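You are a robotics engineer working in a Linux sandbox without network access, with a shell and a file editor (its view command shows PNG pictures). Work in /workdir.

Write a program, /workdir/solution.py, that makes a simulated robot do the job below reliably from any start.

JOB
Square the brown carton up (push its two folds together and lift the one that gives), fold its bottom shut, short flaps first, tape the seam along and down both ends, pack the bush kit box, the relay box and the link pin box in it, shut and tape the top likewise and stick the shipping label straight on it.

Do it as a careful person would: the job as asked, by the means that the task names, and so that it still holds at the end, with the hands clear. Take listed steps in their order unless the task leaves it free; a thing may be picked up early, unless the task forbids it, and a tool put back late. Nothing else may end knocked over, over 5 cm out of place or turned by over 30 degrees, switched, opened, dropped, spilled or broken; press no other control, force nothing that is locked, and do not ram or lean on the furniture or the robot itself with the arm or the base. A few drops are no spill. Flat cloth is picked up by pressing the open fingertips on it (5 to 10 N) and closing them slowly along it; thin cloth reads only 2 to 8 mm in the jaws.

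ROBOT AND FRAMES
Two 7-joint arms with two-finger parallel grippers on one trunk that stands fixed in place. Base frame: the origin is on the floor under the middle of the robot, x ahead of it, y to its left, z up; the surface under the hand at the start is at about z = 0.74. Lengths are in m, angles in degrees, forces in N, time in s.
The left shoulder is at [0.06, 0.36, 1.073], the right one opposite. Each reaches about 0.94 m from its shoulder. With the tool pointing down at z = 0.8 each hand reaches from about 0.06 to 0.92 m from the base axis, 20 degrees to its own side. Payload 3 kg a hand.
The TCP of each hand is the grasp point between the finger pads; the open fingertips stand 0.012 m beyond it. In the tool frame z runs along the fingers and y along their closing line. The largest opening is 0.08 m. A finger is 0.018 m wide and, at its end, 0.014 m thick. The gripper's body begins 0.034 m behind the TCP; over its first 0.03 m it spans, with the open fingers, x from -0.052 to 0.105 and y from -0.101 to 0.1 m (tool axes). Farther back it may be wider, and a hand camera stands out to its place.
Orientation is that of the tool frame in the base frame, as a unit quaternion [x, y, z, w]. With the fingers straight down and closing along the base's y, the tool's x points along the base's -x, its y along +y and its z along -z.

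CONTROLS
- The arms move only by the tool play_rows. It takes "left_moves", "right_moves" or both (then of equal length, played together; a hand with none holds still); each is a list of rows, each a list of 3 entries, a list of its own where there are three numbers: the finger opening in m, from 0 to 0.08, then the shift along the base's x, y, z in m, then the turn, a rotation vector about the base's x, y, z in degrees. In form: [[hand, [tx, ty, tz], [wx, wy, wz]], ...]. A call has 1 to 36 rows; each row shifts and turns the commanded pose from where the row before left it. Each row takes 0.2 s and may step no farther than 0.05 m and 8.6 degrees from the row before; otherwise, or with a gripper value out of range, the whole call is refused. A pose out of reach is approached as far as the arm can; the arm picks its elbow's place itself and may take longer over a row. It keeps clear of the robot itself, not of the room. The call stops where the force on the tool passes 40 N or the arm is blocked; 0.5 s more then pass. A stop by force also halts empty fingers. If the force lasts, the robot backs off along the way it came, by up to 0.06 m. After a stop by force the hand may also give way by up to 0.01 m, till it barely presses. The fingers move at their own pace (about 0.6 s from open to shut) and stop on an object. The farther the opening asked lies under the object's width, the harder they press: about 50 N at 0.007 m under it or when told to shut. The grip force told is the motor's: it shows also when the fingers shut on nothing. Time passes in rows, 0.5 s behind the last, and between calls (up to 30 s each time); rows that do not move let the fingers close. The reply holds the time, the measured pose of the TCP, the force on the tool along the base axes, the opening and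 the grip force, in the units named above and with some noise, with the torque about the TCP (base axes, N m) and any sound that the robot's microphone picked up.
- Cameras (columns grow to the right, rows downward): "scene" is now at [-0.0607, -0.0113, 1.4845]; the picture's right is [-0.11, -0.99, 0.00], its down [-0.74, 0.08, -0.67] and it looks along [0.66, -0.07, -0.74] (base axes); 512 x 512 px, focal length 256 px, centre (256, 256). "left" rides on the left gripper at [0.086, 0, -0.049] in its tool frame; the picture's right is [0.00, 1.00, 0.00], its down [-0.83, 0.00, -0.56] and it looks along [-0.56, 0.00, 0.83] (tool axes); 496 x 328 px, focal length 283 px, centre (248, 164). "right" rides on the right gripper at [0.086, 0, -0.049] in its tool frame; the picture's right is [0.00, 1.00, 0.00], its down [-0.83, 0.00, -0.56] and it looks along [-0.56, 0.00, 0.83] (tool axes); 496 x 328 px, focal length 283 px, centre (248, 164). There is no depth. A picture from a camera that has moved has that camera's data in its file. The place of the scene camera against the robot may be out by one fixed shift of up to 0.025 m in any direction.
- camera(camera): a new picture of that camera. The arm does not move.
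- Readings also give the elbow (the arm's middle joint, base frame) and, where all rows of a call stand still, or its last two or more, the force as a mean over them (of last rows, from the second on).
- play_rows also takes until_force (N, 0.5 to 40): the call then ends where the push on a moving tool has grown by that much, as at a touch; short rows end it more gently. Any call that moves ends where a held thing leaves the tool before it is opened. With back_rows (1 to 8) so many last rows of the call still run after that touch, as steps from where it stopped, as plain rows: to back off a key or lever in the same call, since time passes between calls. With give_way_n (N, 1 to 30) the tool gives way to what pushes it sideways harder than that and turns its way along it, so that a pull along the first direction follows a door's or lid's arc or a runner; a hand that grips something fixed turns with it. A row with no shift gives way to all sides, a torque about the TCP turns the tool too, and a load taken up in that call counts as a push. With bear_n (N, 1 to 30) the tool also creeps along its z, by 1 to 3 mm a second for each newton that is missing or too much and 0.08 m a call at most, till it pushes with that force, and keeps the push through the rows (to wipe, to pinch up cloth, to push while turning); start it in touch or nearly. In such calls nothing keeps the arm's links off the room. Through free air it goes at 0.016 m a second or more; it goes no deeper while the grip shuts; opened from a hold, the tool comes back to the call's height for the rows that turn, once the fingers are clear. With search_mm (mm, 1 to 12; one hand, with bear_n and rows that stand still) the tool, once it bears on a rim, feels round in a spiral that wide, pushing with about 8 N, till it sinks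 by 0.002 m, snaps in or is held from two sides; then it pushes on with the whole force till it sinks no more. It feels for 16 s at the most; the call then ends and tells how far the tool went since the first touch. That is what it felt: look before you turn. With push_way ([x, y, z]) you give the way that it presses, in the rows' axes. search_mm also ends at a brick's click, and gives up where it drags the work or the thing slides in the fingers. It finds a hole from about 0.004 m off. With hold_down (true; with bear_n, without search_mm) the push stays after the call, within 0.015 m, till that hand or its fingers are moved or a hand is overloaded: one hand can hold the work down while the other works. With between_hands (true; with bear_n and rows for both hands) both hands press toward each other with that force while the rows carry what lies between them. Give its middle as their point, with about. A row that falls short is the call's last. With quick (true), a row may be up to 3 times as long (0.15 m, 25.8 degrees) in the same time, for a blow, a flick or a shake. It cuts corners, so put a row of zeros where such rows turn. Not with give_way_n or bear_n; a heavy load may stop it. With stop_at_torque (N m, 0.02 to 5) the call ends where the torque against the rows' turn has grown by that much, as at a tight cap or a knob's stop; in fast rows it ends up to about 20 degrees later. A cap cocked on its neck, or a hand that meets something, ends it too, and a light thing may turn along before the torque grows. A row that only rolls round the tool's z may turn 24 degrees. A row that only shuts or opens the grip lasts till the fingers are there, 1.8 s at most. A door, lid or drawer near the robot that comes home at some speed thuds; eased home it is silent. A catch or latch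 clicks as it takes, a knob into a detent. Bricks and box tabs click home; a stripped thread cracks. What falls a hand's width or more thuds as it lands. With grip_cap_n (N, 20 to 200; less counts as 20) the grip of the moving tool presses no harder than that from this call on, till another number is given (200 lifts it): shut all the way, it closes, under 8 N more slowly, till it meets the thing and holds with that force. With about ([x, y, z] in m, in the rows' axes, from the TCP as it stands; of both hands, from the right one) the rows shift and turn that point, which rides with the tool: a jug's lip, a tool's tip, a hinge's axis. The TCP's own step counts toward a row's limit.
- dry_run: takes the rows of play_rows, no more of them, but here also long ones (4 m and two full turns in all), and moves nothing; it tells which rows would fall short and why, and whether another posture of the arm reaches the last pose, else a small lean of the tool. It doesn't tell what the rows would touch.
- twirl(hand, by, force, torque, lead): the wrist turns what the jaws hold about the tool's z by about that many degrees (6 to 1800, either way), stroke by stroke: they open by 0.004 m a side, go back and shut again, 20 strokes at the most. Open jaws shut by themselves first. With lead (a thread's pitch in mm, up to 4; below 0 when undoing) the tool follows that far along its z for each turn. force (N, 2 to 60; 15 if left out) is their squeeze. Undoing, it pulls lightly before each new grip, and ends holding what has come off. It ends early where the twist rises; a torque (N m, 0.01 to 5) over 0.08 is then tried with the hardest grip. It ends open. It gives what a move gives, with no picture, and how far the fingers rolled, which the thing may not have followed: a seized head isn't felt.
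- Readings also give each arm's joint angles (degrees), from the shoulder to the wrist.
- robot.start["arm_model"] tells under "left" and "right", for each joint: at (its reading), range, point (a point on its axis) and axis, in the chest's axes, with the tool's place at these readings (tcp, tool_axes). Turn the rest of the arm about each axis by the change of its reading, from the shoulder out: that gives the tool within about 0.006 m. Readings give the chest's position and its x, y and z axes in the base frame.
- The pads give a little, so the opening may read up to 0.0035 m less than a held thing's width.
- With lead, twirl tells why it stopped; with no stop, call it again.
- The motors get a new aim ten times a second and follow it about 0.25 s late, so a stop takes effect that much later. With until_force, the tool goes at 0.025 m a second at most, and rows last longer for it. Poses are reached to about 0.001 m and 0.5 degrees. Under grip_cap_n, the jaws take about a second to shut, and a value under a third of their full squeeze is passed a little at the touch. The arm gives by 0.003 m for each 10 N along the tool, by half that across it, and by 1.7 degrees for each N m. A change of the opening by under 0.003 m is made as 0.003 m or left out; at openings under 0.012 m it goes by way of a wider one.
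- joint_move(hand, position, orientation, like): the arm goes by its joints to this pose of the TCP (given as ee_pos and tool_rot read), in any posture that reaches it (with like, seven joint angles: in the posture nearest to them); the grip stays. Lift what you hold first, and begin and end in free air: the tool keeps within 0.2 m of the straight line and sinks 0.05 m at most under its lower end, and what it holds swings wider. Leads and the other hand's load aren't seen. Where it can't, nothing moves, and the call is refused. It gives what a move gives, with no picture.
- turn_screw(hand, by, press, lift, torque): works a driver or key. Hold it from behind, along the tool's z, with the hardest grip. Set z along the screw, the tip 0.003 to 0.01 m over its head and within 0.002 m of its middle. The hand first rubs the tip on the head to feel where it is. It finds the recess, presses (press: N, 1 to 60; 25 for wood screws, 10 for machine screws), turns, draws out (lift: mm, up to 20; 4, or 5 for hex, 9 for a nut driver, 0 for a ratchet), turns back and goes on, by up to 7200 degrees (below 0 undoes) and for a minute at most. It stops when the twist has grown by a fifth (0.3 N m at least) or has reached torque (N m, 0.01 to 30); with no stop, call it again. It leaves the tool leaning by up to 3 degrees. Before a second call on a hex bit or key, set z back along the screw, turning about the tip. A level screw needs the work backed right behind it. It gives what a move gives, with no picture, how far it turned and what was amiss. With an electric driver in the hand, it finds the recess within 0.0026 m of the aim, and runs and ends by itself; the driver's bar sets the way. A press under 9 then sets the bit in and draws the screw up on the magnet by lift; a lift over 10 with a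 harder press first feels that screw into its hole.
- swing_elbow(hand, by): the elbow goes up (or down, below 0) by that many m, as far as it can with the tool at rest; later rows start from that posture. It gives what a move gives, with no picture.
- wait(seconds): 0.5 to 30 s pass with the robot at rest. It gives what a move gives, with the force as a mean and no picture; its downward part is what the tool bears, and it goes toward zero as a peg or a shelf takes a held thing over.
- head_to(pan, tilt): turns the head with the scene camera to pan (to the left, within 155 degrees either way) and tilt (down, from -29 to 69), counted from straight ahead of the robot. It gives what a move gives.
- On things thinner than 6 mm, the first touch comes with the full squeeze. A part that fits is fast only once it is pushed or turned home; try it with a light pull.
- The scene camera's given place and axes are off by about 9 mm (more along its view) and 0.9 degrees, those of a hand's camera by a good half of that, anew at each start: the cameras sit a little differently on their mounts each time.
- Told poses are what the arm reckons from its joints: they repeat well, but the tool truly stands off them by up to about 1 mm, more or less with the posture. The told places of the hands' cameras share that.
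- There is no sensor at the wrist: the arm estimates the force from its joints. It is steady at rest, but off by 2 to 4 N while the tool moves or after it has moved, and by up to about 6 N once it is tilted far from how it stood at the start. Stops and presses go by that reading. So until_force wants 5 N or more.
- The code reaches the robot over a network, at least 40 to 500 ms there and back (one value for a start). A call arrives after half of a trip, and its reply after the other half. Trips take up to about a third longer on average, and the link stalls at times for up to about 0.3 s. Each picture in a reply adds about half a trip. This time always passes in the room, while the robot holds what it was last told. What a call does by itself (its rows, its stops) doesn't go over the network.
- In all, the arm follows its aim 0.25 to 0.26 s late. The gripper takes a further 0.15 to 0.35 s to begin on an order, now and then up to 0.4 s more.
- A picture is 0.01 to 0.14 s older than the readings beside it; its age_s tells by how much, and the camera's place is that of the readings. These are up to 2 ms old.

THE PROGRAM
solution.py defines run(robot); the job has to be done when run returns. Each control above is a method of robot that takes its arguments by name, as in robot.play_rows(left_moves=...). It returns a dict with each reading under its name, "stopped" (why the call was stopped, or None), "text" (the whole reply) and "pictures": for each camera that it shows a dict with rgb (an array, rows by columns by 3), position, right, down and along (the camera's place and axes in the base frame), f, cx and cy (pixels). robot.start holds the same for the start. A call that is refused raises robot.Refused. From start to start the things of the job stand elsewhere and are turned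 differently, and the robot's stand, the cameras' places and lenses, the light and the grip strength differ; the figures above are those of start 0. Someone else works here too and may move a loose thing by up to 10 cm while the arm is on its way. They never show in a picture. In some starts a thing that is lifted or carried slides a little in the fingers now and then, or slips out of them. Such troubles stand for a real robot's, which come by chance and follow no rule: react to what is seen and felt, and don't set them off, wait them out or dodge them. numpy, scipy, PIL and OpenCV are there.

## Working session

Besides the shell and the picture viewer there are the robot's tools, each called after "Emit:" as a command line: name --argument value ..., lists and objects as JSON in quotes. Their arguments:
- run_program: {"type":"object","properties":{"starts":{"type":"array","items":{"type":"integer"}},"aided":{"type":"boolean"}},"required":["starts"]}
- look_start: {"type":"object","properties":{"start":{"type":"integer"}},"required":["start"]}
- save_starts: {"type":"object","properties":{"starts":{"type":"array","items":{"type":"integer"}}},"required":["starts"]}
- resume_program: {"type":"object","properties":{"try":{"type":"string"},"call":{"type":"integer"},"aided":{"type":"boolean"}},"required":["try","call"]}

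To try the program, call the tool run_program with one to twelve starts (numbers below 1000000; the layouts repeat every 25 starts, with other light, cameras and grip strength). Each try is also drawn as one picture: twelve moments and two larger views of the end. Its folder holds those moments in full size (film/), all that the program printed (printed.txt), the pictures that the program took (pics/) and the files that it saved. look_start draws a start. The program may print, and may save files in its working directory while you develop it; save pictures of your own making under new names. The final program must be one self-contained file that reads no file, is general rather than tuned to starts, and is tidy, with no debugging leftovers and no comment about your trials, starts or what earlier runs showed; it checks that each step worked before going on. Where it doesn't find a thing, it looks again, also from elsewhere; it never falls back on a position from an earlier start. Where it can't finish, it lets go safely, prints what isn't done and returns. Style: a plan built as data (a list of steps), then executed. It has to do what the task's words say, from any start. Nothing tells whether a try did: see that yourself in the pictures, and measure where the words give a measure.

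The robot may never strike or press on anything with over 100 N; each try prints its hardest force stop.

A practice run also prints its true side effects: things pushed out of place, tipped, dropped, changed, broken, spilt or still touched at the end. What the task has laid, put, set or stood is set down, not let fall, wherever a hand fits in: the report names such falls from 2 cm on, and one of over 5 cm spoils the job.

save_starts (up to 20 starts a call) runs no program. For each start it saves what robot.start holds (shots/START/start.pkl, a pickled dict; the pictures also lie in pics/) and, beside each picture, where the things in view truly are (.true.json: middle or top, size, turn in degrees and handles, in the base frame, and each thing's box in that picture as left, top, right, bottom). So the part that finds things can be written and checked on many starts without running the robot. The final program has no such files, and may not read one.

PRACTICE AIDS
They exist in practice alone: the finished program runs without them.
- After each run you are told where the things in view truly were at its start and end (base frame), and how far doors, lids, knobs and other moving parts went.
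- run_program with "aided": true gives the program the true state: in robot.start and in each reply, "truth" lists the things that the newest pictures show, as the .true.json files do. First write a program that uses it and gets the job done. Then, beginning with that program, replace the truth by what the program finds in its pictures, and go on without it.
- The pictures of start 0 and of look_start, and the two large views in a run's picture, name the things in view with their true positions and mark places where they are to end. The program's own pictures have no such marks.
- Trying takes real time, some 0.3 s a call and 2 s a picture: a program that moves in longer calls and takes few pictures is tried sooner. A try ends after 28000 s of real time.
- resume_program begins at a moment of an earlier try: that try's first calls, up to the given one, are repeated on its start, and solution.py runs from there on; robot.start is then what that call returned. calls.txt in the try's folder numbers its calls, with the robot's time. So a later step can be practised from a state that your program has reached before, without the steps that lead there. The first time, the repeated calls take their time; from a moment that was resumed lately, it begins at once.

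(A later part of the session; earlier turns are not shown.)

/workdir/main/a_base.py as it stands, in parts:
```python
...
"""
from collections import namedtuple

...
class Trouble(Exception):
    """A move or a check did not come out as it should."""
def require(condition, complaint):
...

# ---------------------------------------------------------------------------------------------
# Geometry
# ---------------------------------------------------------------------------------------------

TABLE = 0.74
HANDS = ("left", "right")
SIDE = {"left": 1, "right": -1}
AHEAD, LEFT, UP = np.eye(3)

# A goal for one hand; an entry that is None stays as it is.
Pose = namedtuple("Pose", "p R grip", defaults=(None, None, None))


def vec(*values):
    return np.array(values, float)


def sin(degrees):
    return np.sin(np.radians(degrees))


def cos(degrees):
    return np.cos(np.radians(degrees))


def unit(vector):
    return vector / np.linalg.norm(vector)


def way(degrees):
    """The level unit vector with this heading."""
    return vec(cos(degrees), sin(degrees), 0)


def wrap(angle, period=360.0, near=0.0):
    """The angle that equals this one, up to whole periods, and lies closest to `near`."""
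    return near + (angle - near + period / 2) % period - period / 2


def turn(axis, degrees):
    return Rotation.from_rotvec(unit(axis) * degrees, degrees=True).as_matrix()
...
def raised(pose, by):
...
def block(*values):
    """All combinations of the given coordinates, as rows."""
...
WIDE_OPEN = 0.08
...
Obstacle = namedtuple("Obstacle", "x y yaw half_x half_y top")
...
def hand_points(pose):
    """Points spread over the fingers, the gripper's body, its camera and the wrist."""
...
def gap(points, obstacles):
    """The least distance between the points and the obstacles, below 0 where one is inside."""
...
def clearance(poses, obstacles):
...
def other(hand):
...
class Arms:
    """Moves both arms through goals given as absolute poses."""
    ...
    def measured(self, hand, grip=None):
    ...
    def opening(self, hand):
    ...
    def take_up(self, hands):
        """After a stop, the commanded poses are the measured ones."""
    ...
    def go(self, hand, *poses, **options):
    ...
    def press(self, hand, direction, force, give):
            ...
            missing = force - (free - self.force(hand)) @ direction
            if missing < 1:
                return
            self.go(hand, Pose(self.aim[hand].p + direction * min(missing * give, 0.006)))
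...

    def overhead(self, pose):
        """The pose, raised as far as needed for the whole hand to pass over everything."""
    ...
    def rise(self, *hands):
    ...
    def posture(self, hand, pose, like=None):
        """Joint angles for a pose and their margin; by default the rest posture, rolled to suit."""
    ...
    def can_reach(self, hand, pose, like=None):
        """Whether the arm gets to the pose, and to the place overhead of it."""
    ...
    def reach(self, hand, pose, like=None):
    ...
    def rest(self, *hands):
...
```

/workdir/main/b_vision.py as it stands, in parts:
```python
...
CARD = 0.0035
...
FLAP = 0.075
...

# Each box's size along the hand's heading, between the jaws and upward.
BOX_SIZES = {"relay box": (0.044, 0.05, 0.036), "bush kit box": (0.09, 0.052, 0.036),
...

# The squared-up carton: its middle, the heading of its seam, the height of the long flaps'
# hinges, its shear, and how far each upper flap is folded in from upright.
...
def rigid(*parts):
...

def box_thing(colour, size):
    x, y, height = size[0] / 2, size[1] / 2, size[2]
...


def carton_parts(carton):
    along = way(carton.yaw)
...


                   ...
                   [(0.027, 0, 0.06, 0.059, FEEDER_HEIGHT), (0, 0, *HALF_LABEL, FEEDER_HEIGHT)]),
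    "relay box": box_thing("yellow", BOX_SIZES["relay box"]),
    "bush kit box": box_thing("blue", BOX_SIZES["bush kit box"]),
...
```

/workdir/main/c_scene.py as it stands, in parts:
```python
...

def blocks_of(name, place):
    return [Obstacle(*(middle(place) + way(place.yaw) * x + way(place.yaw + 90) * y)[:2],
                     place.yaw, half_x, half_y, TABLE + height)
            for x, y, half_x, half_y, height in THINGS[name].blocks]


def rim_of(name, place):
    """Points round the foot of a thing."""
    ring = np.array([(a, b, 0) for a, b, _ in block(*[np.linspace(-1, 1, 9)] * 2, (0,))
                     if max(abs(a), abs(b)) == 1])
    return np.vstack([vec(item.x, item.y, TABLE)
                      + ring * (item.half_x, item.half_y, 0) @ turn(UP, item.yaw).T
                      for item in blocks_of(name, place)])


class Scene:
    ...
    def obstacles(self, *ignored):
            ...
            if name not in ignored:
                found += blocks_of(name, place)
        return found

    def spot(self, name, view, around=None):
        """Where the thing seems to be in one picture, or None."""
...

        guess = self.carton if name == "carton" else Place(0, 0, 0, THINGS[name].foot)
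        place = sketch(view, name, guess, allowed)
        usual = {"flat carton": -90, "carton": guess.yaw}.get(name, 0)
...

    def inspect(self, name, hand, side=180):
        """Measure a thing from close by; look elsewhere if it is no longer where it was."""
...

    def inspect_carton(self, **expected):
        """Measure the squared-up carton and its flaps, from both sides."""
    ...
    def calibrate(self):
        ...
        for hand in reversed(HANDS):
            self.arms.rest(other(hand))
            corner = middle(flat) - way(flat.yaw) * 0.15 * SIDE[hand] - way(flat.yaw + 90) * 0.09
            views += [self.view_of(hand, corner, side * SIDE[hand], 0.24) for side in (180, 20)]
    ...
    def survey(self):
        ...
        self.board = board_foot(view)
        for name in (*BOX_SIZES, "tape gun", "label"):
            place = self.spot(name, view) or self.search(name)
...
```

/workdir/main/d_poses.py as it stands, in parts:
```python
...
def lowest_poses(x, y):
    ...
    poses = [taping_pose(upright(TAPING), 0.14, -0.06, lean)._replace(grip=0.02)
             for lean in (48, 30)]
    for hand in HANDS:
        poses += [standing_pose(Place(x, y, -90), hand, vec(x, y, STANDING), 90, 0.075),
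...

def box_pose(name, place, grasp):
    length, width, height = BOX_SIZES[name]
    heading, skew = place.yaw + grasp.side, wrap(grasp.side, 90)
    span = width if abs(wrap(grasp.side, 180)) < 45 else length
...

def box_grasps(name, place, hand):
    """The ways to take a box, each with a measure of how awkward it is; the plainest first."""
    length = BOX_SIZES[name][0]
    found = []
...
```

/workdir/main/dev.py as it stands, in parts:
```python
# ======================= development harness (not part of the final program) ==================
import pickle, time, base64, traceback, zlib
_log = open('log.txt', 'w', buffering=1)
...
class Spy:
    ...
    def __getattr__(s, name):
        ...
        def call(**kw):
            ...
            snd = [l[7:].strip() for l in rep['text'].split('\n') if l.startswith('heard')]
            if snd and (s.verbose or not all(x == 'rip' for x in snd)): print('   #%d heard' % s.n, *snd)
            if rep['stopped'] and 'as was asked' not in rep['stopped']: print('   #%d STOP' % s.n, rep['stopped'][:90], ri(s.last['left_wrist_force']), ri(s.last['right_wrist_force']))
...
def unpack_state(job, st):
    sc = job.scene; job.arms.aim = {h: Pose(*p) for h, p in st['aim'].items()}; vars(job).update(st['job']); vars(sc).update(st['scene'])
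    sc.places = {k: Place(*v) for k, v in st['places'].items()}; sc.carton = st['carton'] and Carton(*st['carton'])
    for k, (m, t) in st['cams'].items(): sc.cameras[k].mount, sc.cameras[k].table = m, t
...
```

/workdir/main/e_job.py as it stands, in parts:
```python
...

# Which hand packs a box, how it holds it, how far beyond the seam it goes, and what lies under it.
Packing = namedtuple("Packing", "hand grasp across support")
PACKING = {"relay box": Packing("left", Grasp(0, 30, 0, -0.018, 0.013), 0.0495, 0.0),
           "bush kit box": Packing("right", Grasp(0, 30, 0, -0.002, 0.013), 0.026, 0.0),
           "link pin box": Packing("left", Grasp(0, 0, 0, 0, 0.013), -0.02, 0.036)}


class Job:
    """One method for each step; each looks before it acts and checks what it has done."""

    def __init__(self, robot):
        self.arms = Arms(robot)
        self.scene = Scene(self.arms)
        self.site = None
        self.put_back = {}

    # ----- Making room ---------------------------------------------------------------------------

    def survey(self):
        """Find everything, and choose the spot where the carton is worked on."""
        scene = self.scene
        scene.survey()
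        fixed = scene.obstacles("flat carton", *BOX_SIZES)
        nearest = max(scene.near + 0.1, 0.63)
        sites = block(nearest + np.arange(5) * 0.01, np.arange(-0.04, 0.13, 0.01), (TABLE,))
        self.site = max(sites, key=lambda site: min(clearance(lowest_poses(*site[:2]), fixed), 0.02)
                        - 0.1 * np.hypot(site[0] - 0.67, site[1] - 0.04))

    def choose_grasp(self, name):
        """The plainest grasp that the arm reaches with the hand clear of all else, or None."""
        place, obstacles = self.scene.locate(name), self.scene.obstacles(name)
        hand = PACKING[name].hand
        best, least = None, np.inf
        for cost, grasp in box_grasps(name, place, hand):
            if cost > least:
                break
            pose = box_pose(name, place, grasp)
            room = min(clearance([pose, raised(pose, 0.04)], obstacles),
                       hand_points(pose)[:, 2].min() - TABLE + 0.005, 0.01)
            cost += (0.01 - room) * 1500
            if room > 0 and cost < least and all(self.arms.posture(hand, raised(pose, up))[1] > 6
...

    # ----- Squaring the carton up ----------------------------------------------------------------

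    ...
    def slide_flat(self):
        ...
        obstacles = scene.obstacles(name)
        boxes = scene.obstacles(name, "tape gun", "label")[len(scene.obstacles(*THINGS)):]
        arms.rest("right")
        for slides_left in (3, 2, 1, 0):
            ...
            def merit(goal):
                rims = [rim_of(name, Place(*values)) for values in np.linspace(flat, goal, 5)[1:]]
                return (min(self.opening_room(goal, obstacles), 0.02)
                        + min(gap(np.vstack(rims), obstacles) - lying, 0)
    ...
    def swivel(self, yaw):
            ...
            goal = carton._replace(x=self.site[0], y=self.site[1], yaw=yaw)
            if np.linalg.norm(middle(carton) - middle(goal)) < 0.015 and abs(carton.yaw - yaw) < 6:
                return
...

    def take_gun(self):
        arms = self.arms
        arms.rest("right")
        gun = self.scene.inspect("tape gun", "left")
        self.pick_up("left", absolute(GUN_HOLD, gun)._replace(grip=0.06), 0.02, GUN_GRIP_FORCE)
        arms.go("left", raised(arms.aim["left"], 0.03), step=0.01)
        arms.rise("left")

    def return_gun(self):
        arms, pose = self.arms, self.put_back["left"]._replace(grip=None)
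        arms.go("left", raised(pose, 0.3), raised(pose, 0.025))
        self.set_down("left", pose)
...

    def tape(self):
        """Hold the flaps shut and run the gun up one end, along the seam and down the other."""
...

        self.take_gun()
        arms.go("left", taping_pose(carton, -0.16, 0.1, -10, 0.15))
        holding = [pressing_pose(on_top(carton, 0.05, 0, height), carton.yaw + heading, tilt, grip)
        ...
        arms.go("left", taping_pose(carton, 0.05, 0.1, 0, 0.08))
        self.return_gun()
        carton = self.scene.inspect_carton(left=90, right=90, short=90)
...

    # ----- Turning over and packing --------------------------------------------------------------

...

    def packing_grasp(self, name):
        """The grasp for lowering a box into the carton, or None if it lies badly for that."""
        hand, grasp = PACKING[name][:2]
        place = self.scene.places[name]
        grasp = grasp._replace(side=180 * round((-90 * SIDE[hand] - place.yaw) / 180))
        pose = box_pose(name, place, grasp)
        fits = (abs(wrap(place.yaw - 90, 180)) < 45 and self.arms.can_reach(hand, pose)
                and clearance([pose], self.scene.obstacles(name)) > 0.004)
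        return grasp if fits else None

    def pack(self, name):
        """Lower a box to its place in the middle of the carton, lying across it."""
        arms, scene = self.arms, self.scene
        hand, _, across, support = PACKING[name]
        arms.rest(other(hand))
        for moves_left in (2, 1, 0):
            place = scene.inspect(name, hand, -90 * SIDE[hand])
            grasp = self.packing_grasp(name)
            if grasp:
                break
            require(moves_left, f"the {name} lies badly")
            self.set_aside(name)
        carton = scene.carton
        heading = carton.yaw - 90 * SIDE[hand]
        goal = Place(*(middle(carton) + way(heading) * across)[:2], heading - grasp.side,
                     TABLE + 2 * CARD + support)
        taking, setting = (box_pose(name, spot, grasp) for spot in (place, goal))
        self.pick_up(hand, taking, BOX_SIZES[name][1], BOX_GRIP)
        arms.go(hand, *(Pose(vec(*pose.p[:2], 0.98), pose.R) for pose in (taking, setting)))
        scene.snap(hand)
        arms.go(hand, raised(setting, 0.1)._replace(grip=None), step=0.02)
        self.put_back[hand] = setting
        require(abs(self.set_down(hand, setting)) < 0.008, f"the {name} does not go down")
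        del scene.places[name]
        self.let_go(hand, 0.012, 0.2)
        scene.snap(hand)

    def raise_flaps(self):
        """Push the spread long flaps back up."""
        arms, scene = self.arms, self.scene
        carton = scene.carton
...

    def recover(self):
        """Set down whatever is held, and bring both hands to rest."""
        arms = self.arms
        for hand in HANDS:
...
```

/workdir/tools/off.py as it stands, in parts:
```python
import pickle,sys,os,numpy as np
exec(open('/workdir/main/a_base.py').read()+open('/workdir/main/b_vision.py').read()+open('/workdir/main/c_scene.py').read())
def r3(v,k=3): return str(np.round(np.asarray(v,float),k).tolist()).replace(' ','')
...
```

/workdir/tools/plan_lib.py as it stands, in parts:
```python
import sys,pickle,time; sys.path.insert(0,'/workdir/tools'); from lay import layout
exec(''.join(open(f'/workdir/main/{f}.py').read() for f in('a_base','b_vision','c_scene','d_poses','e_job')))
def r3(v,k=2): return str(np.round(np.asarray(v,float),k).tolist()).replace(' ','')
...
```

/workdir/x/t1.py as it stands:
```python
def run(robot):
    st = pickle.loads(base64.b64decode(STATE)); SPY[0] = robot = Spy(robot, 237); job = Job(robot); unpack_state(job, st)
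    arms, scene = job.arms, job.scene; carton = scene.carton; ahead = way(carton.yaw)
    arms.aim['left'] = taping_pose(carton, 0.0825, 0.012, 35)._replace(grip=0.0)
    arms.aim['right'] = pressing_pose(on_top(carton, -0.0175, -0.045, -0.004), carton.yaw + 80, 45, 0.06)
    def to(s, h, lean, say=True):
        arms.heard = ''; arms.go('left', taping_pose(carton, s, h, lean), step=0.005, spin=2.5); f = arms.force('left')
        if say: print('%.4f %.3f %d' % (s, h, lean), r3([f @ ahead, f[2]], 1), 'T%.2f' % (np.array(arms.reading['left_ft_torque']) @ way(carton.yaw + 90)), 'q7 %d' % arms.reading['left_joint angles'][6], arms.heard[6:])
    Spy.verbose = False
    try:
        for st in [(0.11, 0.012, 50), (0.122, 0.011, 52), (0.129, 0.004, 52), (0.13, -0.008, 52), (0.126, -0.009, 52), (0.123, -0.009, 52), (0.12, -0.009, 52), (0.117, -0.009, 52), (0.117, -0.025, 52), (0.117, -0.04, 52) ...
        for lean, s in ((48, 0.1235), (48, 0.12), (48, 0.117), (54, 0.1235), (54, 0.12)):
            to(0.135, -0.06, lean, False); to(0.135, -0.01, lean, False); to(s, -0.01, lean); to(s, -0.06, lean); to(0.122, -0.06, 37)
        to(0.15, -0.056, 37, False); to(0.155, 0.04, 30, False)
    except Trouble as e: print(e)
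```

```bash
cd /workdir; cp -r main main_v7; python - <<'EOF'
def sub(f, a, b, n=1):
    f='main/'+f+'.py'; s=open(f).read(); assert s.count(a)==n, (f,a,s.count(a)); open(f,'w').write(s.replace(a,b))
def between(f, a, b, new):
    f='main/'+f+'.py'; s=open(f).read(); i=s.index(a); j=s.index(b,i) if b else len(s); open(f,'w').write(s[:i]+new+s[j:])

sub('a_base','from collections import namedtuple','from collections import Counter, namedtuple')
between('b_vision',"# Each box's size along","# The squared-up carton",'''# The ways in which each box can lie, upright first: its length, its width and its height.
BOXES = {"relay box": [(0.044, 0.05, 0.036), (0.044, 0.036, 0.05), (0.036, 0.05, 0.044)],
         "bush kit box": [(0.09, 0.052, 0.036), (0.09, 0.036, 0.052)],
         "link pin box": [(0.085, 0.036, 0.03), (0.085, 0.03, 0.036)]}

# Where a rigid thing is: the middle of its foot, its heading, how far its nose dips and, for a
# box, its size as it lies.
Place = namedtuple("Place", "x y yaw z dip size", defaults=(TABLE, 0.0, None))

''')
between('b_vision',"def box_thing","def carton_parts",'''def box_parts(place):
    length, width, height = place.size
    corners = block((-length / 2, length / 2), (-width / 2, width / 2), (0.002, height - 0.0013))
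    return rigid(corners)(place)


''')
between('b_vision','    "relay box": box_thing',"}\n",'''    "relay box": Thing("yellow", box_parts, 180, TABLE, 0.02, 0.24, []),
    "bush kit box": Thing("blue", box_parts, 180, TABLE, 0.02, 0.24, []),
    "link pin box": Thing("green", box_parts, 180, TABLE, 0.02, 0.24, []),
''')
between('c_scene',"def blocks_of","def rim_of",'''def blocks_of(name, place):
    blocks = THINGS[name].blocks
    if name in BOXES:
        blocks = [(0, 0, place.size[0] / 2, place.size[1] / 2, place.size[2])]
    elif name == "carton":
        spread = FLAP * sin(max(-place.left, -place.right, 0))
        blocks = [(0, 0, HALF_LENGTH, HALF_WIDTH + spread, place.z + FLAP - TABLE)]
    return [Obstacle(*(middle(place) + way(place.yaw) * x + way(place.yaw + 90) * y)[:2],
                     place.yaw, half_x, half_y, TABLE + height)
            for x, y, half_x, half_y, height in blocks]


''')
sub('c_scene','''                found += blocks_of(name, place)
        return found
''','''                found += blocks_of(name, place)
        return found + (blocks_of("carton", self.carton) if self.carton else [])
''')
sub('c_scene','''    def spot(self, name, view, around=None):''','''    def spot(self, name, view, around=None, size=None):''')
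sub('c_scene','''        guess = self.carton if name == "carton" else Place(0, 0, 0, THINGS[name].foot)
''','''        size = size or BOXES.get(name, [None])[0]
        guess = self.carton if name == "carton" else Place(0, 0, 0, THINGS[name].foot, 0, size)
''')
between('c_scene',"    def inspect(self","    def inspect_carton",'''    def measure(self, name, view, around):
        """The thing's place in one close picture, whichever way it lies, or None."""
        best, best_share = None, 0.5
        for size in BOXES.get(name, [None]):
            guess = best_share < 0.9 and self.spot(name, view, around, size)
            if guess:
                place, share = fit([view], THINGS[name], guess, dict(x=0.02, y=0.02, yaw=15))
                if share > best_share:
                    best, best_share = place, share + 0.1
        return best

    def inspect(self, name, hand, side=180):
        """Measure a thing from close by; look elsewhere if it is no longer where it was."""
        thing = THINGS[name]
        for _ in range(4):
            known = self.places.pop(name, None) or self.search(name)
            away = middle(known) - middle(self.carton or known)
            if name in BOXES and 0 < np.hypot(*away[:2]) < 0.3:
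                side = np.degrees(np.arctan2(away[1], away[0]))
            view = self.view_of(hand, middle(known, thing.height), side, thing.distance)
            place = self.measure(name, view, known)
            if place:
                self.places[name] = place
                if np.hypot(place.x - known.x, place.y - known.y) < 0.04:
                    return place
        raise Trouble(f"the {name} cannot be made out")

    def hold_on(self, name, hand, pose, place):
        """Where a box, gripped at this pose and place, would be now if the hand went back."""
        view, now = self.snap(hand), self.arms.measured(hand)
        home = Place(0, 0, 0, 0, 0, place.size)
        hold = relative(pose, place)
        back = hold.R @ now.R.T
        view.position, view.axes = hold.p + back @ (view.position - now.p), back @ view.axes
        slid, share = fit([view], THINGS[name], home, dict(x=0.01, y=0.002, z=0.005, dip=6),
                          reaches=(40, 25, 15, 8, 5, 4, 3))
        require(share > 0.3, f"the {name} is no longer as it was gripped")
        return relative(hold, slid)

    def tape_shows(self, view, points):
        """Whether tape lies on the carton at these points, with bare card to both sides."""
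        warmth = view.chroma[..., 0] - view.chroma[..., 2]
        aside = way(self.carton.yaw + 90) * 0.042
        on, left, right = (view.sample(warmth, points + aside * side) for side in (0, 1, -1))
        return np.median(on - (left + right) / 2) > 0.025

    def inspect_tape(self):
        """Check that the tape runs along the seam and down both ends."""
        carton = self.carton
        for hand, end in (("left", 1), ("right", -1)):
            edge = middle(carton) + way(carton.yaw) * HALF_LENGTH * end
            side = carton.yaw + (40 if hand == "left" else -160)
            view = self.view_of(hand, edge - UP * 0.02, side, 0.27, 50)
            for first, last in ((edge - UP * 0.03, edge - UP * 0.045), (edge, middle(carton))):
                require(self.tape_shows(view, np.linspace(first, last, 30)), "some tape is missing")

''')
sub('c_scene',"(*BOX_SIZES, ","(*BOXES, ")
between('d_poses',"def box_pose","    heading, skew",'''def box_pose(place, grasp):
    length, width, height = place.size
''')
sub('d_poses','def box_grasps(name, place, hand)','def box_grasps(place, hand)')
sub('d_poses','BOX_SIZES[name][0]','place.size[0]')
sub('d_poses','''             for lean in (48, 30)]
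''','''             for lean in (50, 30)]
    poses.append(flap_pose(upright(TAPING), "right", 0, 0.004, 40))
''')

between('e_job',"# Which hand packs","    # ----- Squaring",'''# Which hand packs a box, how it holds it, how far beyond the seam it goes, and what lies under it.
Packing = namedtuple("Packing", "hand grasp across under")
PACKING = {"relay box": Packing("left", Grasp(0, 30, 0, -0.018, 0.013), 0.0495, None),
           "bush kit box": Packing("right", Grasp(0, 30, 0, -0.002, 0.013), 0.026, None),
           "link pin box": Packing("left", Grasp(0, 0, 0, 0, 0.013), -0.02, "bush kit box")}


class Job:
    """One method for each step; each looks before it acts and checks what it has done."""

    def __init__(self, robot):
        self.arms = Arms(robot)
        self.scene = Scene(self.arms)
        self.site = None
        self.taken_at = {}
        self.packed = {}

    # ----- Taking things and putting them down ---------------------------------------------------

    def pick_up(self, name, hand, pose, width, force):
        """Go down round a thing, feeling for anything in the way, and grip it."""
        arms = self.arms
        arms.reach(hand, raised(pose, 0.055))
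        require(not arms.go(hand, pose, step=0.01, until_force=9), "the fingers met something")
        self.taken_at[hand] = pose._replace(grip=None)
        del self.scene.places[name]
        require(abs(arms.grasp(hand, force) - width) < 0.015, f"the {name} is not in the fingers")

    def set_down(self, hand, pose):
        """Lower what the hand holds until it is borne; gives how far over the pose that was."""
        arms = self.arms
        arms.go(hand, raised(pose, -0.006)._replace(grip=None), step=0.005, until_force=6)
        return arms.measured(hand).p[2] - pose.p[2]

    def let_go(self, hand, wider=0.022, up=0.07):
        arms = self.arms
        arms.go(hand, Pose(grip=min(arms.opening(hand) + wider, WIDE_OPEN)))
        self.taken_at.pop(hand, None)
        arms.go(hand, raised(arms.aim[hand], up), step=0.025)

    def put_back(self, hand):
        """Set what the hand holds down where it was taken."""
        arms, pose = self.arms, self.taken_at[hand]
        if np.linalg.norm((arms.aim[hand].p - pose.p)[:2]) > 0.02:
            arms.rise(hand)
            arms.go(hand, arms.overhead(pose))
        arms.go(hand, raised(pose, 0.03))
        self.set_down(hand, pose)
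        self.let_go(hand, 0.03)

    def recover(self):
        """Put back what is held, draw the hands clear and look at the carton again."""
        arms = self.arms
        arms.take_up(HANDS)
        for hand in HANDS:
            if hand in self.taken_at and arms.opening(hand) > 0.01:
                self.put_back(hand)
            elif arms.aim[hand].p[2] < arms.ceiling:
                self.taken_at.pop(hand, None)
                pose = arms.aim[hand]
                arms.go(hand, Pose(grip=max(pose.grip, 0.03)))
                arms.go(hand, Pose(pose.p - pose.R[:, 2] * 0.06), step=0.015)
        self.taken_at.clear()
        arms.rest(*HANDS)
        if self.scene.carton:
            self.scene.inspect_carton()

    # ----- Making room ---------------------------------------------------------------------------

    def survey(self):
        """Find everything, and choose the spot where the carton is worked on."""
        scene = self.scene
        scene.survey()
        fixed = scene.obstacles("flat carton", *BOXES)
        nearest = max(scene.near + 0.1, 0.63)
        sites = block(nearest + np.arange(5) * 0.01, np.arange(-0.04, 0.13, 0.01), (TABLE,))
        self.site = max(sites, key=lambda site: min(clearance(lowest_poses(*site[:2]), fixed), 0.02)
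                        - 0.1 * np.hypot(site[0] - 0.67, site[1] - 0.04))

    def choose_grasp(self, name):
        """The plainest grasp that the arm reaches with the hand clear of all else, or None."""
        place, obstacles = self.scene.locate(name), self.scene.obstacles(name)
        hand = PACKING[name].hand
        best, least = None, np.inf
        for cost, grasp in box_grasps(place, hand):
            if cost > least:
                break
            pose = box_pose(place, grasp)
            room = min(clearance([pose, raised(pose, 0.04)], obstacles),
                       hand_points(pose)[:, 2].min() - TABLE + 0.005, 0.01)
            cost += (0.01 - room) * 1500
            if room > 0 and cost < least and all(self.arms.posture(hand, raised(pose, up))[1] > 6
                                                 for up in (0, CARRY_HEIGHT)):
                best, least = grasp, cost
        return best

    def free_spot(self, name, grasp):
        """A place for a box at the side of the table, turned as it will lie in the carton."""
        scene, side = self.scene, SIDE[PACKING[name].hand]
        obstacles = scene.obstacles(name)
        yaw = wrap(90 + grasp.side, 180, 135 * side) - grasp.side
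        packing = PACKING[name].grasp._replace(side=-90 * side - yaw)

        def merit(place):
            if not scene.on_table(place.x, place.y, 0.06):
                return -9
            room = min(clearance([box_pose(place, grasp), box_pose(place, packing)], obstacles),
                       gap(rim_of(name, place), obstacles) - 0.03)
            return (8 * min(room, 0.02) + min(abs(place.y - self.site[1]), 0.54)
                    - 0.3 * abs(place.x - 0.66) - 0.05 * abs(place.y))

        spots = block(np.arange(0.58, 0.82, 0.02), side * np.arange(0.3, 0.69, 0.015))
        return max((scene.places[name]._replace(x=x, y=y, yaw=yaw) for x, y in spots), key=merit)

    def set_aside(self, name):
        """Move a box to the side, out of the way of the work."""
        arms, scene = self.arms, self.scene
        hand, grasp = PACKING[name].hand, self.choose_grasp(name)
        arms.rest(other(hand))
        place = scene.inspect(name, hand, scene.places[name].yaw + grasp.side if grasp else 180)
        grasp = self.choose_grasp(name)
        require(grasp is not None, f"there is no room to take the {name}")
        spot = self.free_spot(name, grasp)
        taking, setting = box_pose(place, grasp), box_pose(spot, grasp)
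        self.pick_up(name, hand, taking, taking.grip - 0.027, BOX_GRIP)
        first, last = (wrap(at.yaw + grasp.side, near=115 * SIDE[hand]) for at in (place, spot))
        halfway = place._replace(x=min(place.x, 0.8), yaw=(first + last) / 2 - grasp.side)
        arms.go(hand, *(raised(box_pose(at, grasp), up)._replace(grip=None) for at, up in (
            (place, CARRY_HEIGHT), (halfway, CARRY_HEIGHT), (spot, CARRY_HEIGHT), (spot, 0.025))),
            step=0.03)
        require(arms.opening(hand) > 0.02, f"the {name} has slipped out")
        self.set_down(hand, setting)
        scene.places[name] = spot
        self.let_go(hand)

    def clear_boxes(self):
        """Set aside the boxes that lie near the work, as far as they can be got at."""
        for name in BOXES:
            near = abs(self.scene.locate(name).y - self.site[1]) < 0.44
            if near and self.choose_grasp(name):
                self.set_aside(name)

''')
sub('e_job','''        boxes = scene.obstacles(name, "tape gun", "label")[len(scene.obstacles(*THINGS)):]
''','''        boxes = [item for box in BOXES for item in blocks_of(box, scene.locate(box))]
''')
sub('e_job','''                rims = [rim_of(name, Place(*values)) for values in np.linspace(flat, goal, 5)[1:]]
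''','''                rims = [rim_of(name, flat._replace(x=x, y=y))
                        for x, y in np.linspace(flat[:2], goal[:2], 5)[1:]]
''')
sub('e_job','< 0.015 and abs(carton.yaw - yaw) < 6','< 0.022 and abs(carton.yaw - yaw) < 6')
between('e_job',"    def take_gun","    def tape(self)",'''    def take_gun(self):
        arms = self.arms
        arms.rest("right")
        gun = self.scene.inspect("tape gun", "left")
        pose = absolute(GUN_HOLD, gun)._replace(grip=0.06)
        self.pick_up("tape gun", "left", pose, 0.02, GUN_GRIP_FORCE)
        arms.go("left", raised(arms.aim["left"], 0.03), step=0.01)
        arms.rise("left")
        return gun

''')
sub('e_job',"        self.take_gun()\n","        gun = self.take_gun()\n")
between('e_job',"        self.return_gun()","    # ----- Turning over",'''        self.put_back("left")
        scene.places["tape gun"] = gun
        carton = scene.inspect_carton(left=90, right=90, short=90)
        require(min(carton.left, carton.right) > 75, "the tape does not hold the flaps")
        scene.inspect_tape()

''')
between('e_job',"    def packing_grasp","    def raise_flaps",'''    def packing_grasp(self, name):
        """The grasp for lowering a box into the carton, or None if it lies badly for that."""
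        hand, grasp = PACKING[name][:2]
        place = self.scene.locate(name)
        grasp = grasp._replace(side=180 * round((-90 * SIDE[hand] - place.yaw) / 180))
        pose = box_pose(place, grasp)
        fits = (abs(wrap(place.yaw - 90, 180)) < 45 and self.arms.can_reach(hand, pose)
                and clearance([pose], self.scene.obstacles(name)) > 0.004)
        return grasp if fits else None

    def in_carton(self, name):
        """Look into the carton; true, and noted, if the box lies in it."""
        scene, under = self.scene, PACKING[name].under
        carton, hand = scene.carton, PACKING[name].hand
        view = scene.view_of(hand, middle(carton, -0.06), -90 * SIDE[hand], 0.34, 8)
        inside = view.cover([middle(carton) + block((-0.11, 0.11), (-0.075, 0.075), (0,))
                             @ turn(UP, carton.yaw).T])
        print('   inside', np.sum(view.mask(THINGS[name].colour) & inside))
        return np.sum(view.mask(THINGS[name].colour) & inside) > 300

    def pack(self, name):
        """Lower a box to its place in the middle of the carton, lying across it."""
        arms, scene = self.arms, self.scene
        hand, _, across, under = PACKING[name]
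        arms.rest(other(hand))
        if name not in scene.places and self.in_carton(name):
            return
        for moves_left in (2, 1, 0):
            place = self.packing_grasp(name) and scene.inspect(name, hand, -90 * SIDE[hand])
            grasp = self.packing_grasp(name)
            if grasp:
                break
            require(moves_left, f"the {name} lies badly")
            self.set_aside(name)
        carton = scene.carton
        heading = carton.yaw - 90 * SIDE[hand]
        x, y, _ = middle(carton) + way(heading) * across
        goal = place._replace(x=x, y=y, yaw=heading - grasp.side,
                              z=self.packed.get(under, TABLE + 2 * CARD))
        taking = box_pose(place, grasp)
        self.pick_up(name, hand, taking, place.size[1], BOX_GRIP)
        over = carton.z + FLAP + 0.015
        beside = place._replace(y=np.clip(place.y, y - 0.34, y + 0.34), z=TABLE + CARRY_HEIGHT)
        arms.go(hand, *(box_pose(at, grasp)._replace(grip=None) for at in (
            place._replace(z=beside.z), beside, beside._replace(z=over), goal._replace(z=over))))
        setting = absolute(scene.hold_on(name, hand, taking, place), goal)
        arms.go(hand, raised(setting, over - goal.z), raised(setting, 0.1), step=0.02)
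        require(abs(self.set_down(hand, setting)) < 0.008, f"the {name} does not go down")
        self.packed[name] = goal.z + place.size[2]
        self.let_go(hand, 0.012, 0.2)
        require(self.in_carton(name), f"the {name} is not in the carton")

''')
between('e_job',"\n    def recover(self):\n        \"\"\"Set down",None,'''

# ---------------------------------------------------------------------------------------------
# The plan
# ---------------------------------------------------------------------------------------------

ATTEMPTS = 4

# After a step has failed, the work is taken up again `back` steps before it.
Step = namedtuple("Step", "goal action arguments back", defaults=((), 0))


def closing(face):
    return [
        Step("turn the carton's ends to the hands", Job.swivel, (90,)),
        Step(f"fold the short {face} flaps", Job.fold_short_flaps, back=1),
        Step("turn the carton for taping", Job.swivel, (TAPING,)),
        Step(f"fold the long {face} flaps", Job.fold_long_flaps),
        Step(f"tape the {face}", Job.tape),
    ]


PLAN = [
    Step("find the things", Job.survey),
    Step("move the boxes out of the way", Job.clear_boxes),
    Step("make room round the flat carton", Job.slide_flat),
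    Step("move the boxes that it hemmed in", Job.clear_boxes),
    Step("square the carton up", Job.square_up, back=2),
    *closing("bottom"),
    Step("turn the carton over", Job.turn_over),
    Step("spread the top flaps", Job.spread_flaps),
    *(Step(f"pack the {name}", Job.pack, (name,)) for name in PACKING),
    Step("raise the top flaps", Job.raise_flaps),
    *closing("top"),
    Step("stick the label on", Job.stick_label),
    Step("draw the hands clear", Job.withdraw),
]


def execute(job, plan):
    """Work through the plan, trying again after trouble; gives the steps that were not done."""
    index, failures = 0, Counter()
    while index < len(plan):
        step = plan[index]
        try:
            step.action(job, *step.arguments)
            index += 1
        except (Trouble, job.arms.robot.Refused) as trouble:
            print(f"Could not {step.goal}: {trouble}")
            failures[index] += 1
            try:
                job.recover()
            except (Trouble, job.arms.robot.Refused) as further:
                print(f"Could not get clear: {further}")
            if failures[index] == ATTEMPTS:
                break
            index -= step.back
    return plan[index:]


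def run(robot):
    left_over = execute(Job(robot), PLAN)
    print("Not done: " + "; ".join(step.goal for step in left_over) if left_over else "All done.")
''')
sub('e_job','''    def recover(self):''','''    def withdraw(self):
        self.arms.rest(*HANDS)

    def recover(self):''')
between('dev',"def run(robot):",None,'''def run(robot):
    st = pickle.loads(base64.b64decode(STATE)) if STATE else None
    SPY[0] = robot = Spy(robot, st['n'] if st else 0); job = Job(robot); t0 = time.time(); first = [st['step'] if st else 0]; fails = [0]
    if st: unpack_state(job, st)
    def wrapped(i, step):
        def action(job, *a):
            if i < first[0] or i in SKIP: return
            first[0] = 0
            name = 'state%d.pkl' % i
            while os.path.exists(name): name = name[:-4] + 'r.pkl'
            pickle.dump({**pack_state(job), 'n': robot.n, 'step': i}, open(name, 'wb')); STEP[0] = step.goal; robot.verbose = i in VERBOSE; robot.trace = i in TRACE
            if i > LAST: raise SystemExit
            print('[%d] %s #%d t%.0f real %.0f' % (i, step.goal, robot.n, robot.last['clock'], time.time() - t0))
            try: step.action(job, *a)
            except Trouble as e:
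                print('   TROUBLE #%d' % robot.n, e, '@', ','.join('%s:%d' % (f.name, f.lineno) for f in traceback.extract_tb(e.__traceback__)[1:3])); fails[0] += 1
                if fails[0] >= TRIES: raise SystemExit
                raise
            if i == 0: print('   site', r3(job.site[:2]), 'table', r3([job.scene.near, job.scene.left, job.scene.right]), r3(job.scene.board))
        return step._replace(action=action)
    try: print('GAVE UP' if execute(job, [wrapped(i, s) for i, s in enumerate(PLAN)]) else 'DONE')
    except SystemExit: pass
    except Exception: print(traceback.format_exc()[-700:])
    print('end #%d t%.0f real %.0f' % (robot.n, robot.last['clock'], time.time() - t0)); save_shots()
''')
sub('dev','import pickle, time,','import os, pickle, time,')
sub('dev',"    sc.places = {k: Place(*v) for k, v in st['places'].items()};","    sc.places = {k: Place(*v[:5], v[5] if len(v) > 5 else BOXES.get(k, [None])[0]) for k, v in st['places'].items()};")
sub('dev',"not all(x == 'rip' for x in snd)","any(w.strip() != 'rip' for x in snd for w in x.split(','))")
EOF
sed -i "s/o.get('tries',1)/o.get('tries',4)/" tools/B; grep -n "BOX_SIZES\|put_back\[" main/*.py; tools/B from=064:12 last=21
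```

```text
resume 064_start4 call 302 | calls.txt: 325 663.3 s play_rows
```

Emit:
resume_program --try "064_start4" --call 302 --aided true

```text
start 4: the program ran to its end; ended at 630 s after 9 calls; force stops 0; side effects: parcel relay is still touched; picture: runs/065_start4/film.png
truly, at the start (base frame, m): brown carton middle [0.74, 0.127, 0.742], turned -90.0 degrees; bush kit box middle [0.668, -0.238, 0.758], turned -120.0 degrees; brown carton inside top [0.695, 0.127, 0.818], turned -90.0 degrees; relay box middle [0.574, 0.24, 0.758], turned 89.0 degrees; link pin box middle [0.898, 0.127, 0.755], turned 98.0 degrees; shipping label middle [0.8, -0.292, 0.815], turned -70.0 degrees; brown carton right bottom flap middle [0.656, -0.058, 0.744], turned to -0.0 degrees (shut 90.0, open 0.0); label feeder middle [0.824, -0.284, 0.777], turned -70.0 degrees; brown carton back bottom flap middle [0.652, -0.023, 0.751], turned to 0.0 degrees (shut 90.0, open 0.0); brown carton right wall middle [0.741, -0.058, 0.744], turned to 2.0 degrees (shut 90.0, open 0.0); brown carton back wall middle [0.741, -0.022, 0.751], turned to 178.0 degrees (shut 90.0, open 0.0); brown carton left bottom flap middle [0.655, 0.162, 0.748], turned to 0.0 degrees (shut 90.0, open 0.0); brown carton right top flap middle [0.826, -0.057, 0.744], turned to -0.0 degrees (shut 90.0, open 0.0); brown carton front bottom flap middle [0.651, 0.127, 0.742], turned to 0.0 degrees (shut 90.0, open 0.0); brown carton back top flap middle [0.829, -0.022, 0.751], turned to 0.0 degrees (shut 90.0, open 0.0); brown carton left wall middle [0.739, 0.163, 0.748], turned to 2.0 degrees (shut 90.0, open 0.0)
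truly, at the end (base frame, m): brown carton middle [0.66, 0.116, 0.792], turned 0.0 degrees; bush kit box middle [0.66, -0.509, 0.758], turned -90.0 degrees; relay box middle [0.661, -0.011, 0.952], turned 1.0 degrees; link pin box middle [0.761, 0.6, 0.755], turned 90.0 degrees; shipping label middle [0.8, -0.292, 0.815], turned -70.0 degrees; brown carton back top flap middle [0.659, -0.065, 0.87], turned to -45.7 degrees (shut 90.0, open 0.0); brown carton right top flap middle [0.771, 0.04, 0.877], turned to -0.0 degrees (shut 90.0, open 0.0); brown carton left top flap middle [0.548, 0.038, 0.877], turned to 0.2 degrees (shut 90.0, open 0.0); brown carton front top flap middle [0.659, 0.143, 0.869], turned to -46.2 degrees (shut 90.0, open 0.0); brown carton back wall middle [0.659, -0.038, 0.792], turned to 89.4 degrees (shut 90.0, open 0.0); brown carton right wall middle [0.771, 0.04, 0.792], turned to 90.6 degrees (shut 90.0, open 0.0); brown carton left wall middle [0.547, 0.038, 0.792], turned to 90.6 degrees (shut 90.0, open 0.0); brown carton back bottom flap middle [0.659, 0.0, 0.742], turned to 90.2 degrees (shut 90.0, open 0.0); brown carton right bottom flap middle [0.733, 0.04, 0.746], turned to 89.9 degrees (shut 90.0, open 0.0); brown carton left bottom flap middle [0.586, 0.038, 0.746], turned to 89.9 degrees (shut 90.0, open 0.0); label feeder middle [0.824, -0.284, 0.777], turned -70.0 degrees
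truly, parts that move: brown carton right bottom flap turns from 90 (shut) to 0 (open) degrees: -0 at the start, -0 to 90 on the way, 89.9 at the end; brown carton back bottom flap turns from 90 (shut) to 0 (open) degrees: 0 at the start, 0 to 90.3 on the way, 90.2 at the end; brown carton right wall turns from 90 (shut) to 0 (open) degrees: 2 at the start, 2 to 92.4 on the way, 90.6 at the end; brown carton back wall turns from 90 (shut) to 0 (open) degrees: 178 at the start, 87.6 to 178 on the way, 89.4 at the end; brown carton left bottom flap turns from 90 (shut) to 0 (open) degrees: 0 at the start, 0 to 90 on the way, 89.9 at the end; brown carton right top flap turns from 90 (shut) to 0 (open) degrees: -0 at the start, -0 to -0 on the way, -0 at the end; brown carton front bottom flap turns from 90 (shut) to 0 (open) degrees: 0 at the start, 0 to 90.3 on the way, 90.2 at the end; brown carton back top flap turns from 90 (shut) to 0 (open) degrees: 0 at the start, -45.7 to 1.7 on the way, -45.7 at the end
```

```bash
cd /workdir; W=170 tools/L 80
```

```text
/workdir/runs/065_start4/
[12] pack the relay box #302 t609 real 0
   fit relay box [0.659,0.586] -90.0 q1.00 err -1.3 0.8 -0.0
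view], THINGS[name], home, dict(x=0.01, y=0.002, z=0.005, dip=6),
                  ~~~^^^^^^^^^^^^^^^^^^^^^^^^^^^^^^^^^^^^^^^^^^^^^^^^^^^^^^^^^^^^^^^^^^^
                      reaches=(40, 25, 15, 8, 5, 4, 3))
                      ^^^^^^^^^^^^^^^^^^^^^^^^^^^^^^^^^
  File "solution.py", line 1785, in fit
    if guess[:4] == (0, 0, 0, 0): print('   held', name, r3(np.array(place)[[0, 1, 3]] * 1e3, 1), r3([place.yaw, place.dip], 1), 'q%.2f' % share)
                                                            ~~~~~~~~^^^^^^^
ValueError: setting an array element with a sequence. The requested array has an inhomogeneous shape after 1 dimensions. The detected shape was (6,) + inhomogeneous part.

end #311 t630 real 17
```

```bash
cd /workdir; sed -i "s/r3(np.array(place)\[\[0, 1, 3\]\] \* 1e3, 1)/r3(vec(place.x, place.y, place.z) * 1e3, 1)/" main/dev.py; cat tools/dry.py tools/plan_lib.py | cut -c1-220
```

```text
"""Runs the plan on the kinematic mock with vision stubbed out: catches coding errors and reach problems."""
exec(open('/workdir/tools/plan_lib.py').read())
from mockbot import Mock
s=int(sys.argv[1]); j=make(s); sc=j.scene; m=Mock(s,verbose=False); j.arms=sc.arms=Arms(m)
def require(c,t):
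    if not c and 'grip' not in t and 'slipped' not in t: print('   (',t,')')
sc.snap=lambda n:None
def inspect(name,hand,side=180):
    sc.view_of(hand,middle(sc.places[name],THINGS[name].height),side,THINGS[name].distance); return sc.places[name]
sc.inspect=inspect
def fit(v,t,g,d,*a,**k): return g,1.0
for i,st in enumerate(PLAN[1:],1):
    print(i,st.goal,m.n,'t%d'%m.t); st.action(j,*st.arguments)
print(m.n,m.t)
import sys,pickle,time; sys.path.insert(0,'/workdir/tools'); from lay import layout
exec(''.join(open(f'/workdir/main/{f}.py').read() for f in('a_base','b_vision','c_scene','d_poses','e_job')))
def r3(v,k=2): return str(np.round(np.asarray(v,float),k).tolist()).replace(' ','')
def make(s):
    T=layout(s); st=pickle.load(open(f'/workdir/shots/{s}/start.pkl','rb')); R=type('R',(),{'start':st}); j=Job(R); sc=j.scene
    v=View(sc.cameras['scene'],st['pictures']['scene']); b=sc.spot('bush kit box',v); d=np.array(b[:2])-T['bush kit box']['centre'][:2]
    e=table_edges(v); sc.near,sc.left,sc.right=e[0]-d[0],e[1]-d[1],e[2]-d[1]; f=board_foot(v); sc.board=(min(f[0],1.08)-d[0],f[1],f[2])
    for n in BOX_SIZES: t=T[n]; sc.places[n]=Place(*t['centre'][:2],t['yaw']+90*(n=='relay box'))
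    t=T.get('red tape gun'); sc.places['tape gun']=Place(*t['centre'][:2],t['yaw']) if t else Place(.78,sc.left-.26,0)
    t=T['shipping label']; sc.places['label']=Place(*t['centre'][:2],wrap(t['yaw']+90,180),.815)
    t=T['brown carton inside']; p=vec(*t['top'])+.075*way(t['yaw'])+.045*way(t['yaw']+90); sc.places['flat carton']=Place(p[0],p[1],t['yaw'])
    sc.survey=lambda:0; j.survey(); return j
```

```bash
cd /workdir; grep -c "vec(place.x, place.y, place.z) \* 1e3" main/dev.py; python - <<'EOF'
s=open('tools/plan_lib.py').read()
s=s.replace("for n in BOX_SIZES: t=T[n]; sc.places[n]=Place(*t['centre'][:2],t['yaw']+90*(n=='relay box'))","for n in BOXES: t=T[n]; sc.places[n]=Place(*t['centre'][:2],t['yaw']+90*(n=='relay box'),size=BOXES[n][0])")
open('tools/plan_lib.py','w').write(s)
s=open('tools/dry.py').read()
s=s.replace("sc.inspect=inspect","sc.inspect=inspect; sc.hold_on=lambda n,h,p,pl:relative(p,pl); sc.tape_shows=lambda *a:True; j.in_carton=lambda n:True")
open('tools/dry.py','w').write(s)
EOF
python tools/dry.py 4 2>&1 | grep -v "^(" | cut -c1-150 | tail -42 | tr '\n' ';'; tools/B from=064:12 last=21
```

```text
1
   ( the carton is not between the hands );11 spread the top flaps 193 t446;12 pack the relay box 201 t467;   ( the relay box is not in the fingers );13 pack the bush kit box 212 t495;   ( the bush kit box is not in the fingers );14 pack the link pin box 224 t524;   ( the link pin box is not in the fingers );232 l m 4 e0 z0.85 [31,27,-5,97,3,56,115]  <<<;233 l m 4 e0 z0.96 [32,31,-6,98,4,50,114]  <<<;234 l m 5 e0 z0.86 [36,42,-10,98,11,41,110]  <<<;15 raise the top flaps 236 t553;16 turn the carton's ends to the hands 247 t579;   ( the flap is not in the fingers );17 fold the short top flaps 260 t608;18 turn the carton for taping 271 t641;   ( the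 flap is not in the fingers );19 fold the long top flaps 284 t667;20 tape the top 294 t697;   ( the tape gun is not in the fingers );313 l m18 e0 z0.92 [13,13,22,142,145,65,-5] gap -0.002 hand/hand <<<;314 l m19 e0 z0.92 [12,13,21,141,145,65,-4] gap -0.005 hand/hand <<<;315 l m20 e0 z0.92 [12,13,21,141,144,65,-4] gap -0.008 hand/hand <<<;316 l m20 e0 z0.92 [12,14,21,140,143,65,-3] gap -0.011 hand/hand <<<;   ( the left hand finds nothing to press on );317 l m20 e0 z0.92 [11,3,22,139,140,58,7] gap -0.011 hand/hand <<<;   ( the left hand finds nothing to press on );   ( the left hand finds nothing to press on );   ( no tape came off the roll );   ( the tape is not cut );361 l m44 e0 z1.01 [13,-2,13,130,-53,21,72] gap -0.034 hand/hand <<<;362 l m 4 e0 z0.95 [15,17,10,126,-97,18,114] gap -0.017 wrist/hand <<<;363 r m27 e0 z1.01 [19,-6,14,147,13,22,-23] gap -0.032 wrist/hand <<<;21 stick the label on 363 t845;364 l m12 e0 z0.98 [13,-2,14,130,-53,21,72] gap -0.019 wrist/hand <<<;378 l m45 e0 z0.94 [19,53,8,63,5,74,-132] gap -0.061 flange/hand <<<;379 l m43 e0 z0.90 [19,56,8,64,5,71,-132] gap -0.062 flange/hand <<<;380 r m29 e0 z0.89 [66,41,-31,103,135,3,-19] gap -0.060 flange/hand <<<;381 r m20 e0 z0.89 [82,34,-44,117,143,7,-25] gap -0.055 flange/hand <<<;382 r m 7 e0 z0.95 [13,12,30,106,139,-25,-43] gap -0.028 fore/hand <<<;22 draw the hands clear 391 t918;393 923.2000000000382;resume 064_start4 call 302 | calls.txt: 325 663.3 s play_rows
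```

```bash
cd /workdir; python - <<'EOF'
s=open('main/c_scene.py').read()
a='''            edge = middle(carton) + way(carton.yaw) * HALF_LENGTH * end
'''
assert s.count(a)==1
if 'self.arms.rest(other(hand))\n            edge' not in s: s=s.replace(a,'            self.arms.rest(other(hand))\n'+a)
open('main/c_scene.py','w').write(s)
s=open('main/a_base.py').read()
a="            if missing < 1:\n"
if "print('press'" not in s: s=s.replace(a,"            print('press', r3(missing, 1), 'lag', r3((self.aim[hand].p - self.measured(hand).p) * 1e3, 1))\n"+a)
open('main/a_base.py','w').write(s)
EOF
tools/B from=064:12 last=21 v=21 tries=3
```

```text
resume 064_start4 call 302 | calls.txt: 325 663.3 s play_rows
```

Emit:
resume_program --try "064_start4" --call 302 --aided true

```text
start 4: the program ran to its end; ended at 724 s after 57 calls; force stops 2, the hardest at 48 N; side effects: parcel left top is still touched; picture: runs/066_start4/film.png
truly, at the start (base frame, m): brown carton middle [0.74, 0.127, 0.742], turned -90.0 degrees; bush kit box middle [0.668, -0.238, 0.758], turned -120.0 degrees; brown carton inside top [0.695, 0.127, 0.818], turned -90.0 degrees; relay box middle [0.574, 0.24, 0.758], turned 89.0 degrees; link pin box middle [0.898, 0.127, 0.755], turned 98.0 degrees; shipping label middle [0.8, -0.292, 0.815], turned -70.0 degrees; brown carton right bottom flap middle [0.656, -0.058, 0.744], turned to -0.0 degrees (shut 90.0, open 0.0); label feeder middle [0.824, -0.284, 0.777], turned -70.0 degrees; brown carton back bottom flap middle [0.652, -0.023, 0.751], turned to 0.0 degrees (shut 90.0, open 0.0); brown carton right wall middle [0.741, -0.058, 0.744], turned to 2.0 degrees (shut 90.0, open 0.0); brown carton back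 wall middle [0.741, -0.022, 0.751], turned to 178.0 degrees (shut 90.0, open 0.0); brown carton left bottom flap middle [0.655, 0.162, 0.748], turned to 0.0 degrees (shut 90.0, open 0.0); brown carton right top flap middle [0.826, -0.057, 0.744], turned to -0.0 degrees (shut 90.0, open 0.0); brown carton front bottom flap middle [0.651, 0.127, 0.742], turned to 0.0 degrees (shut 90.0, open 0.0); brown carton back top flap middle [0.829, -0.022, 0.751], turned to 0.0 degrees (shut 90.0, open 0.0); brown carton left wall middle [0.739, 0.163, 0.748], turned to 2.0 degrees (shut 90.0, open 0.0)
truly, at the end (base frame, m): brown carton middle [0.646, 0.118, 0.792], turned 2.0 degrees; bush kit box middle [0.66, -0.509, 0.758], turned -90.0 degrees; brown carton inside top [0.649, 0.042, 0.748], turned 2.0 degrees; relay box middle [0.651, -0.007, 0.762], turned 4.0 degrees; link pin box middle [0.761, 0.6, 0.755], turned 90.0 degrees; shipping label middle [0.8, -0.292, 0.815], turned -70.0 degrees; brown carton left top flap middle [0.535, 0.037, 0.877], turned to -2.3 degrees (shut 90.0, open 0.0); brown carton left wall middle [0.536, 0.037, 0.792], turned to 90.6 degrees (shut 90.0, open 0.0); brown carton back top flap middle [0.651, -0.062, 0.87], turned to -45.5 degrees (shut 90.0, open 0.0); brown carton back wall middle [0.65, -0.035, 0.792], turned to 89.4 degrees (shut 90.0, open 0.0); brown carton left bottom flap middle [0.574, 0.038, 0.746], turned to 89.9 degrees (shut 90.0, open 0.0); brown carton back bottom flap middle [0.649, 0.003, 0.742], turned to 90.2 degrees (shut 90.0, open 0.0); brown carton front top flap middle [0.645, 0.146, 0.87], turned to -46.0 degrees (shut 90.0, open 0.0); brown carton front bottom flap middle [0.647, 0.08, 0.742], turned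 to 90.2 degrees (shut 90.0, open 0.0); brown carton right top flap middle [0.76, 0.046, 0.877], turned to -0.0 degrees (shut 90.0, open 0.0); brown carton right bottom flap middle [0.721, 0.045, 0.746], turned to 89.9 degrees (shut 90.0, open 0.0)
truly, parts that move: brown carton right bottom flap turns from 90 (shut) to 0 (open) degrees: -0 at the start, -0 to 89.9 on the way, 89.9 at the end; brown carton back bottom flap turns from 90 (shut) to 0 (open) degrees: 0 at the start, 0 to 90.2 on the way, 90.2 at the end; brown carton right wall turns from 90 (shut) to 0 (open) degrees: 2 at the start, 2 to 90.6 on the way, 90.6 at the end; brown carton back wall turns from 90 (shut) to 0 (open) degrees: 178 at the start, 89.4 to 178 on the way, 89.4 at the end; brown carton left bottom flap turns from 90 (shut) to 0 (open) degrees: 0 at the start, 0 to 89.9 on the way, 89.9 at the end; brown carton right top flap turns from 90 (shut) to 0 (open) degrees: -0 at the start, -0 to -0 on the way, -0 at the end; brown carton front bottom flap turns from 90 (shut) to 0 (open) degrees: 0 at the start, 0 to 90.2 on the way, 90.2 at the end; brown carton back top flap turns from 90 (shut) to 0 (open) degrees: 0 at the start, -45.7 to 0 on the way, -45.5 at the end
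```

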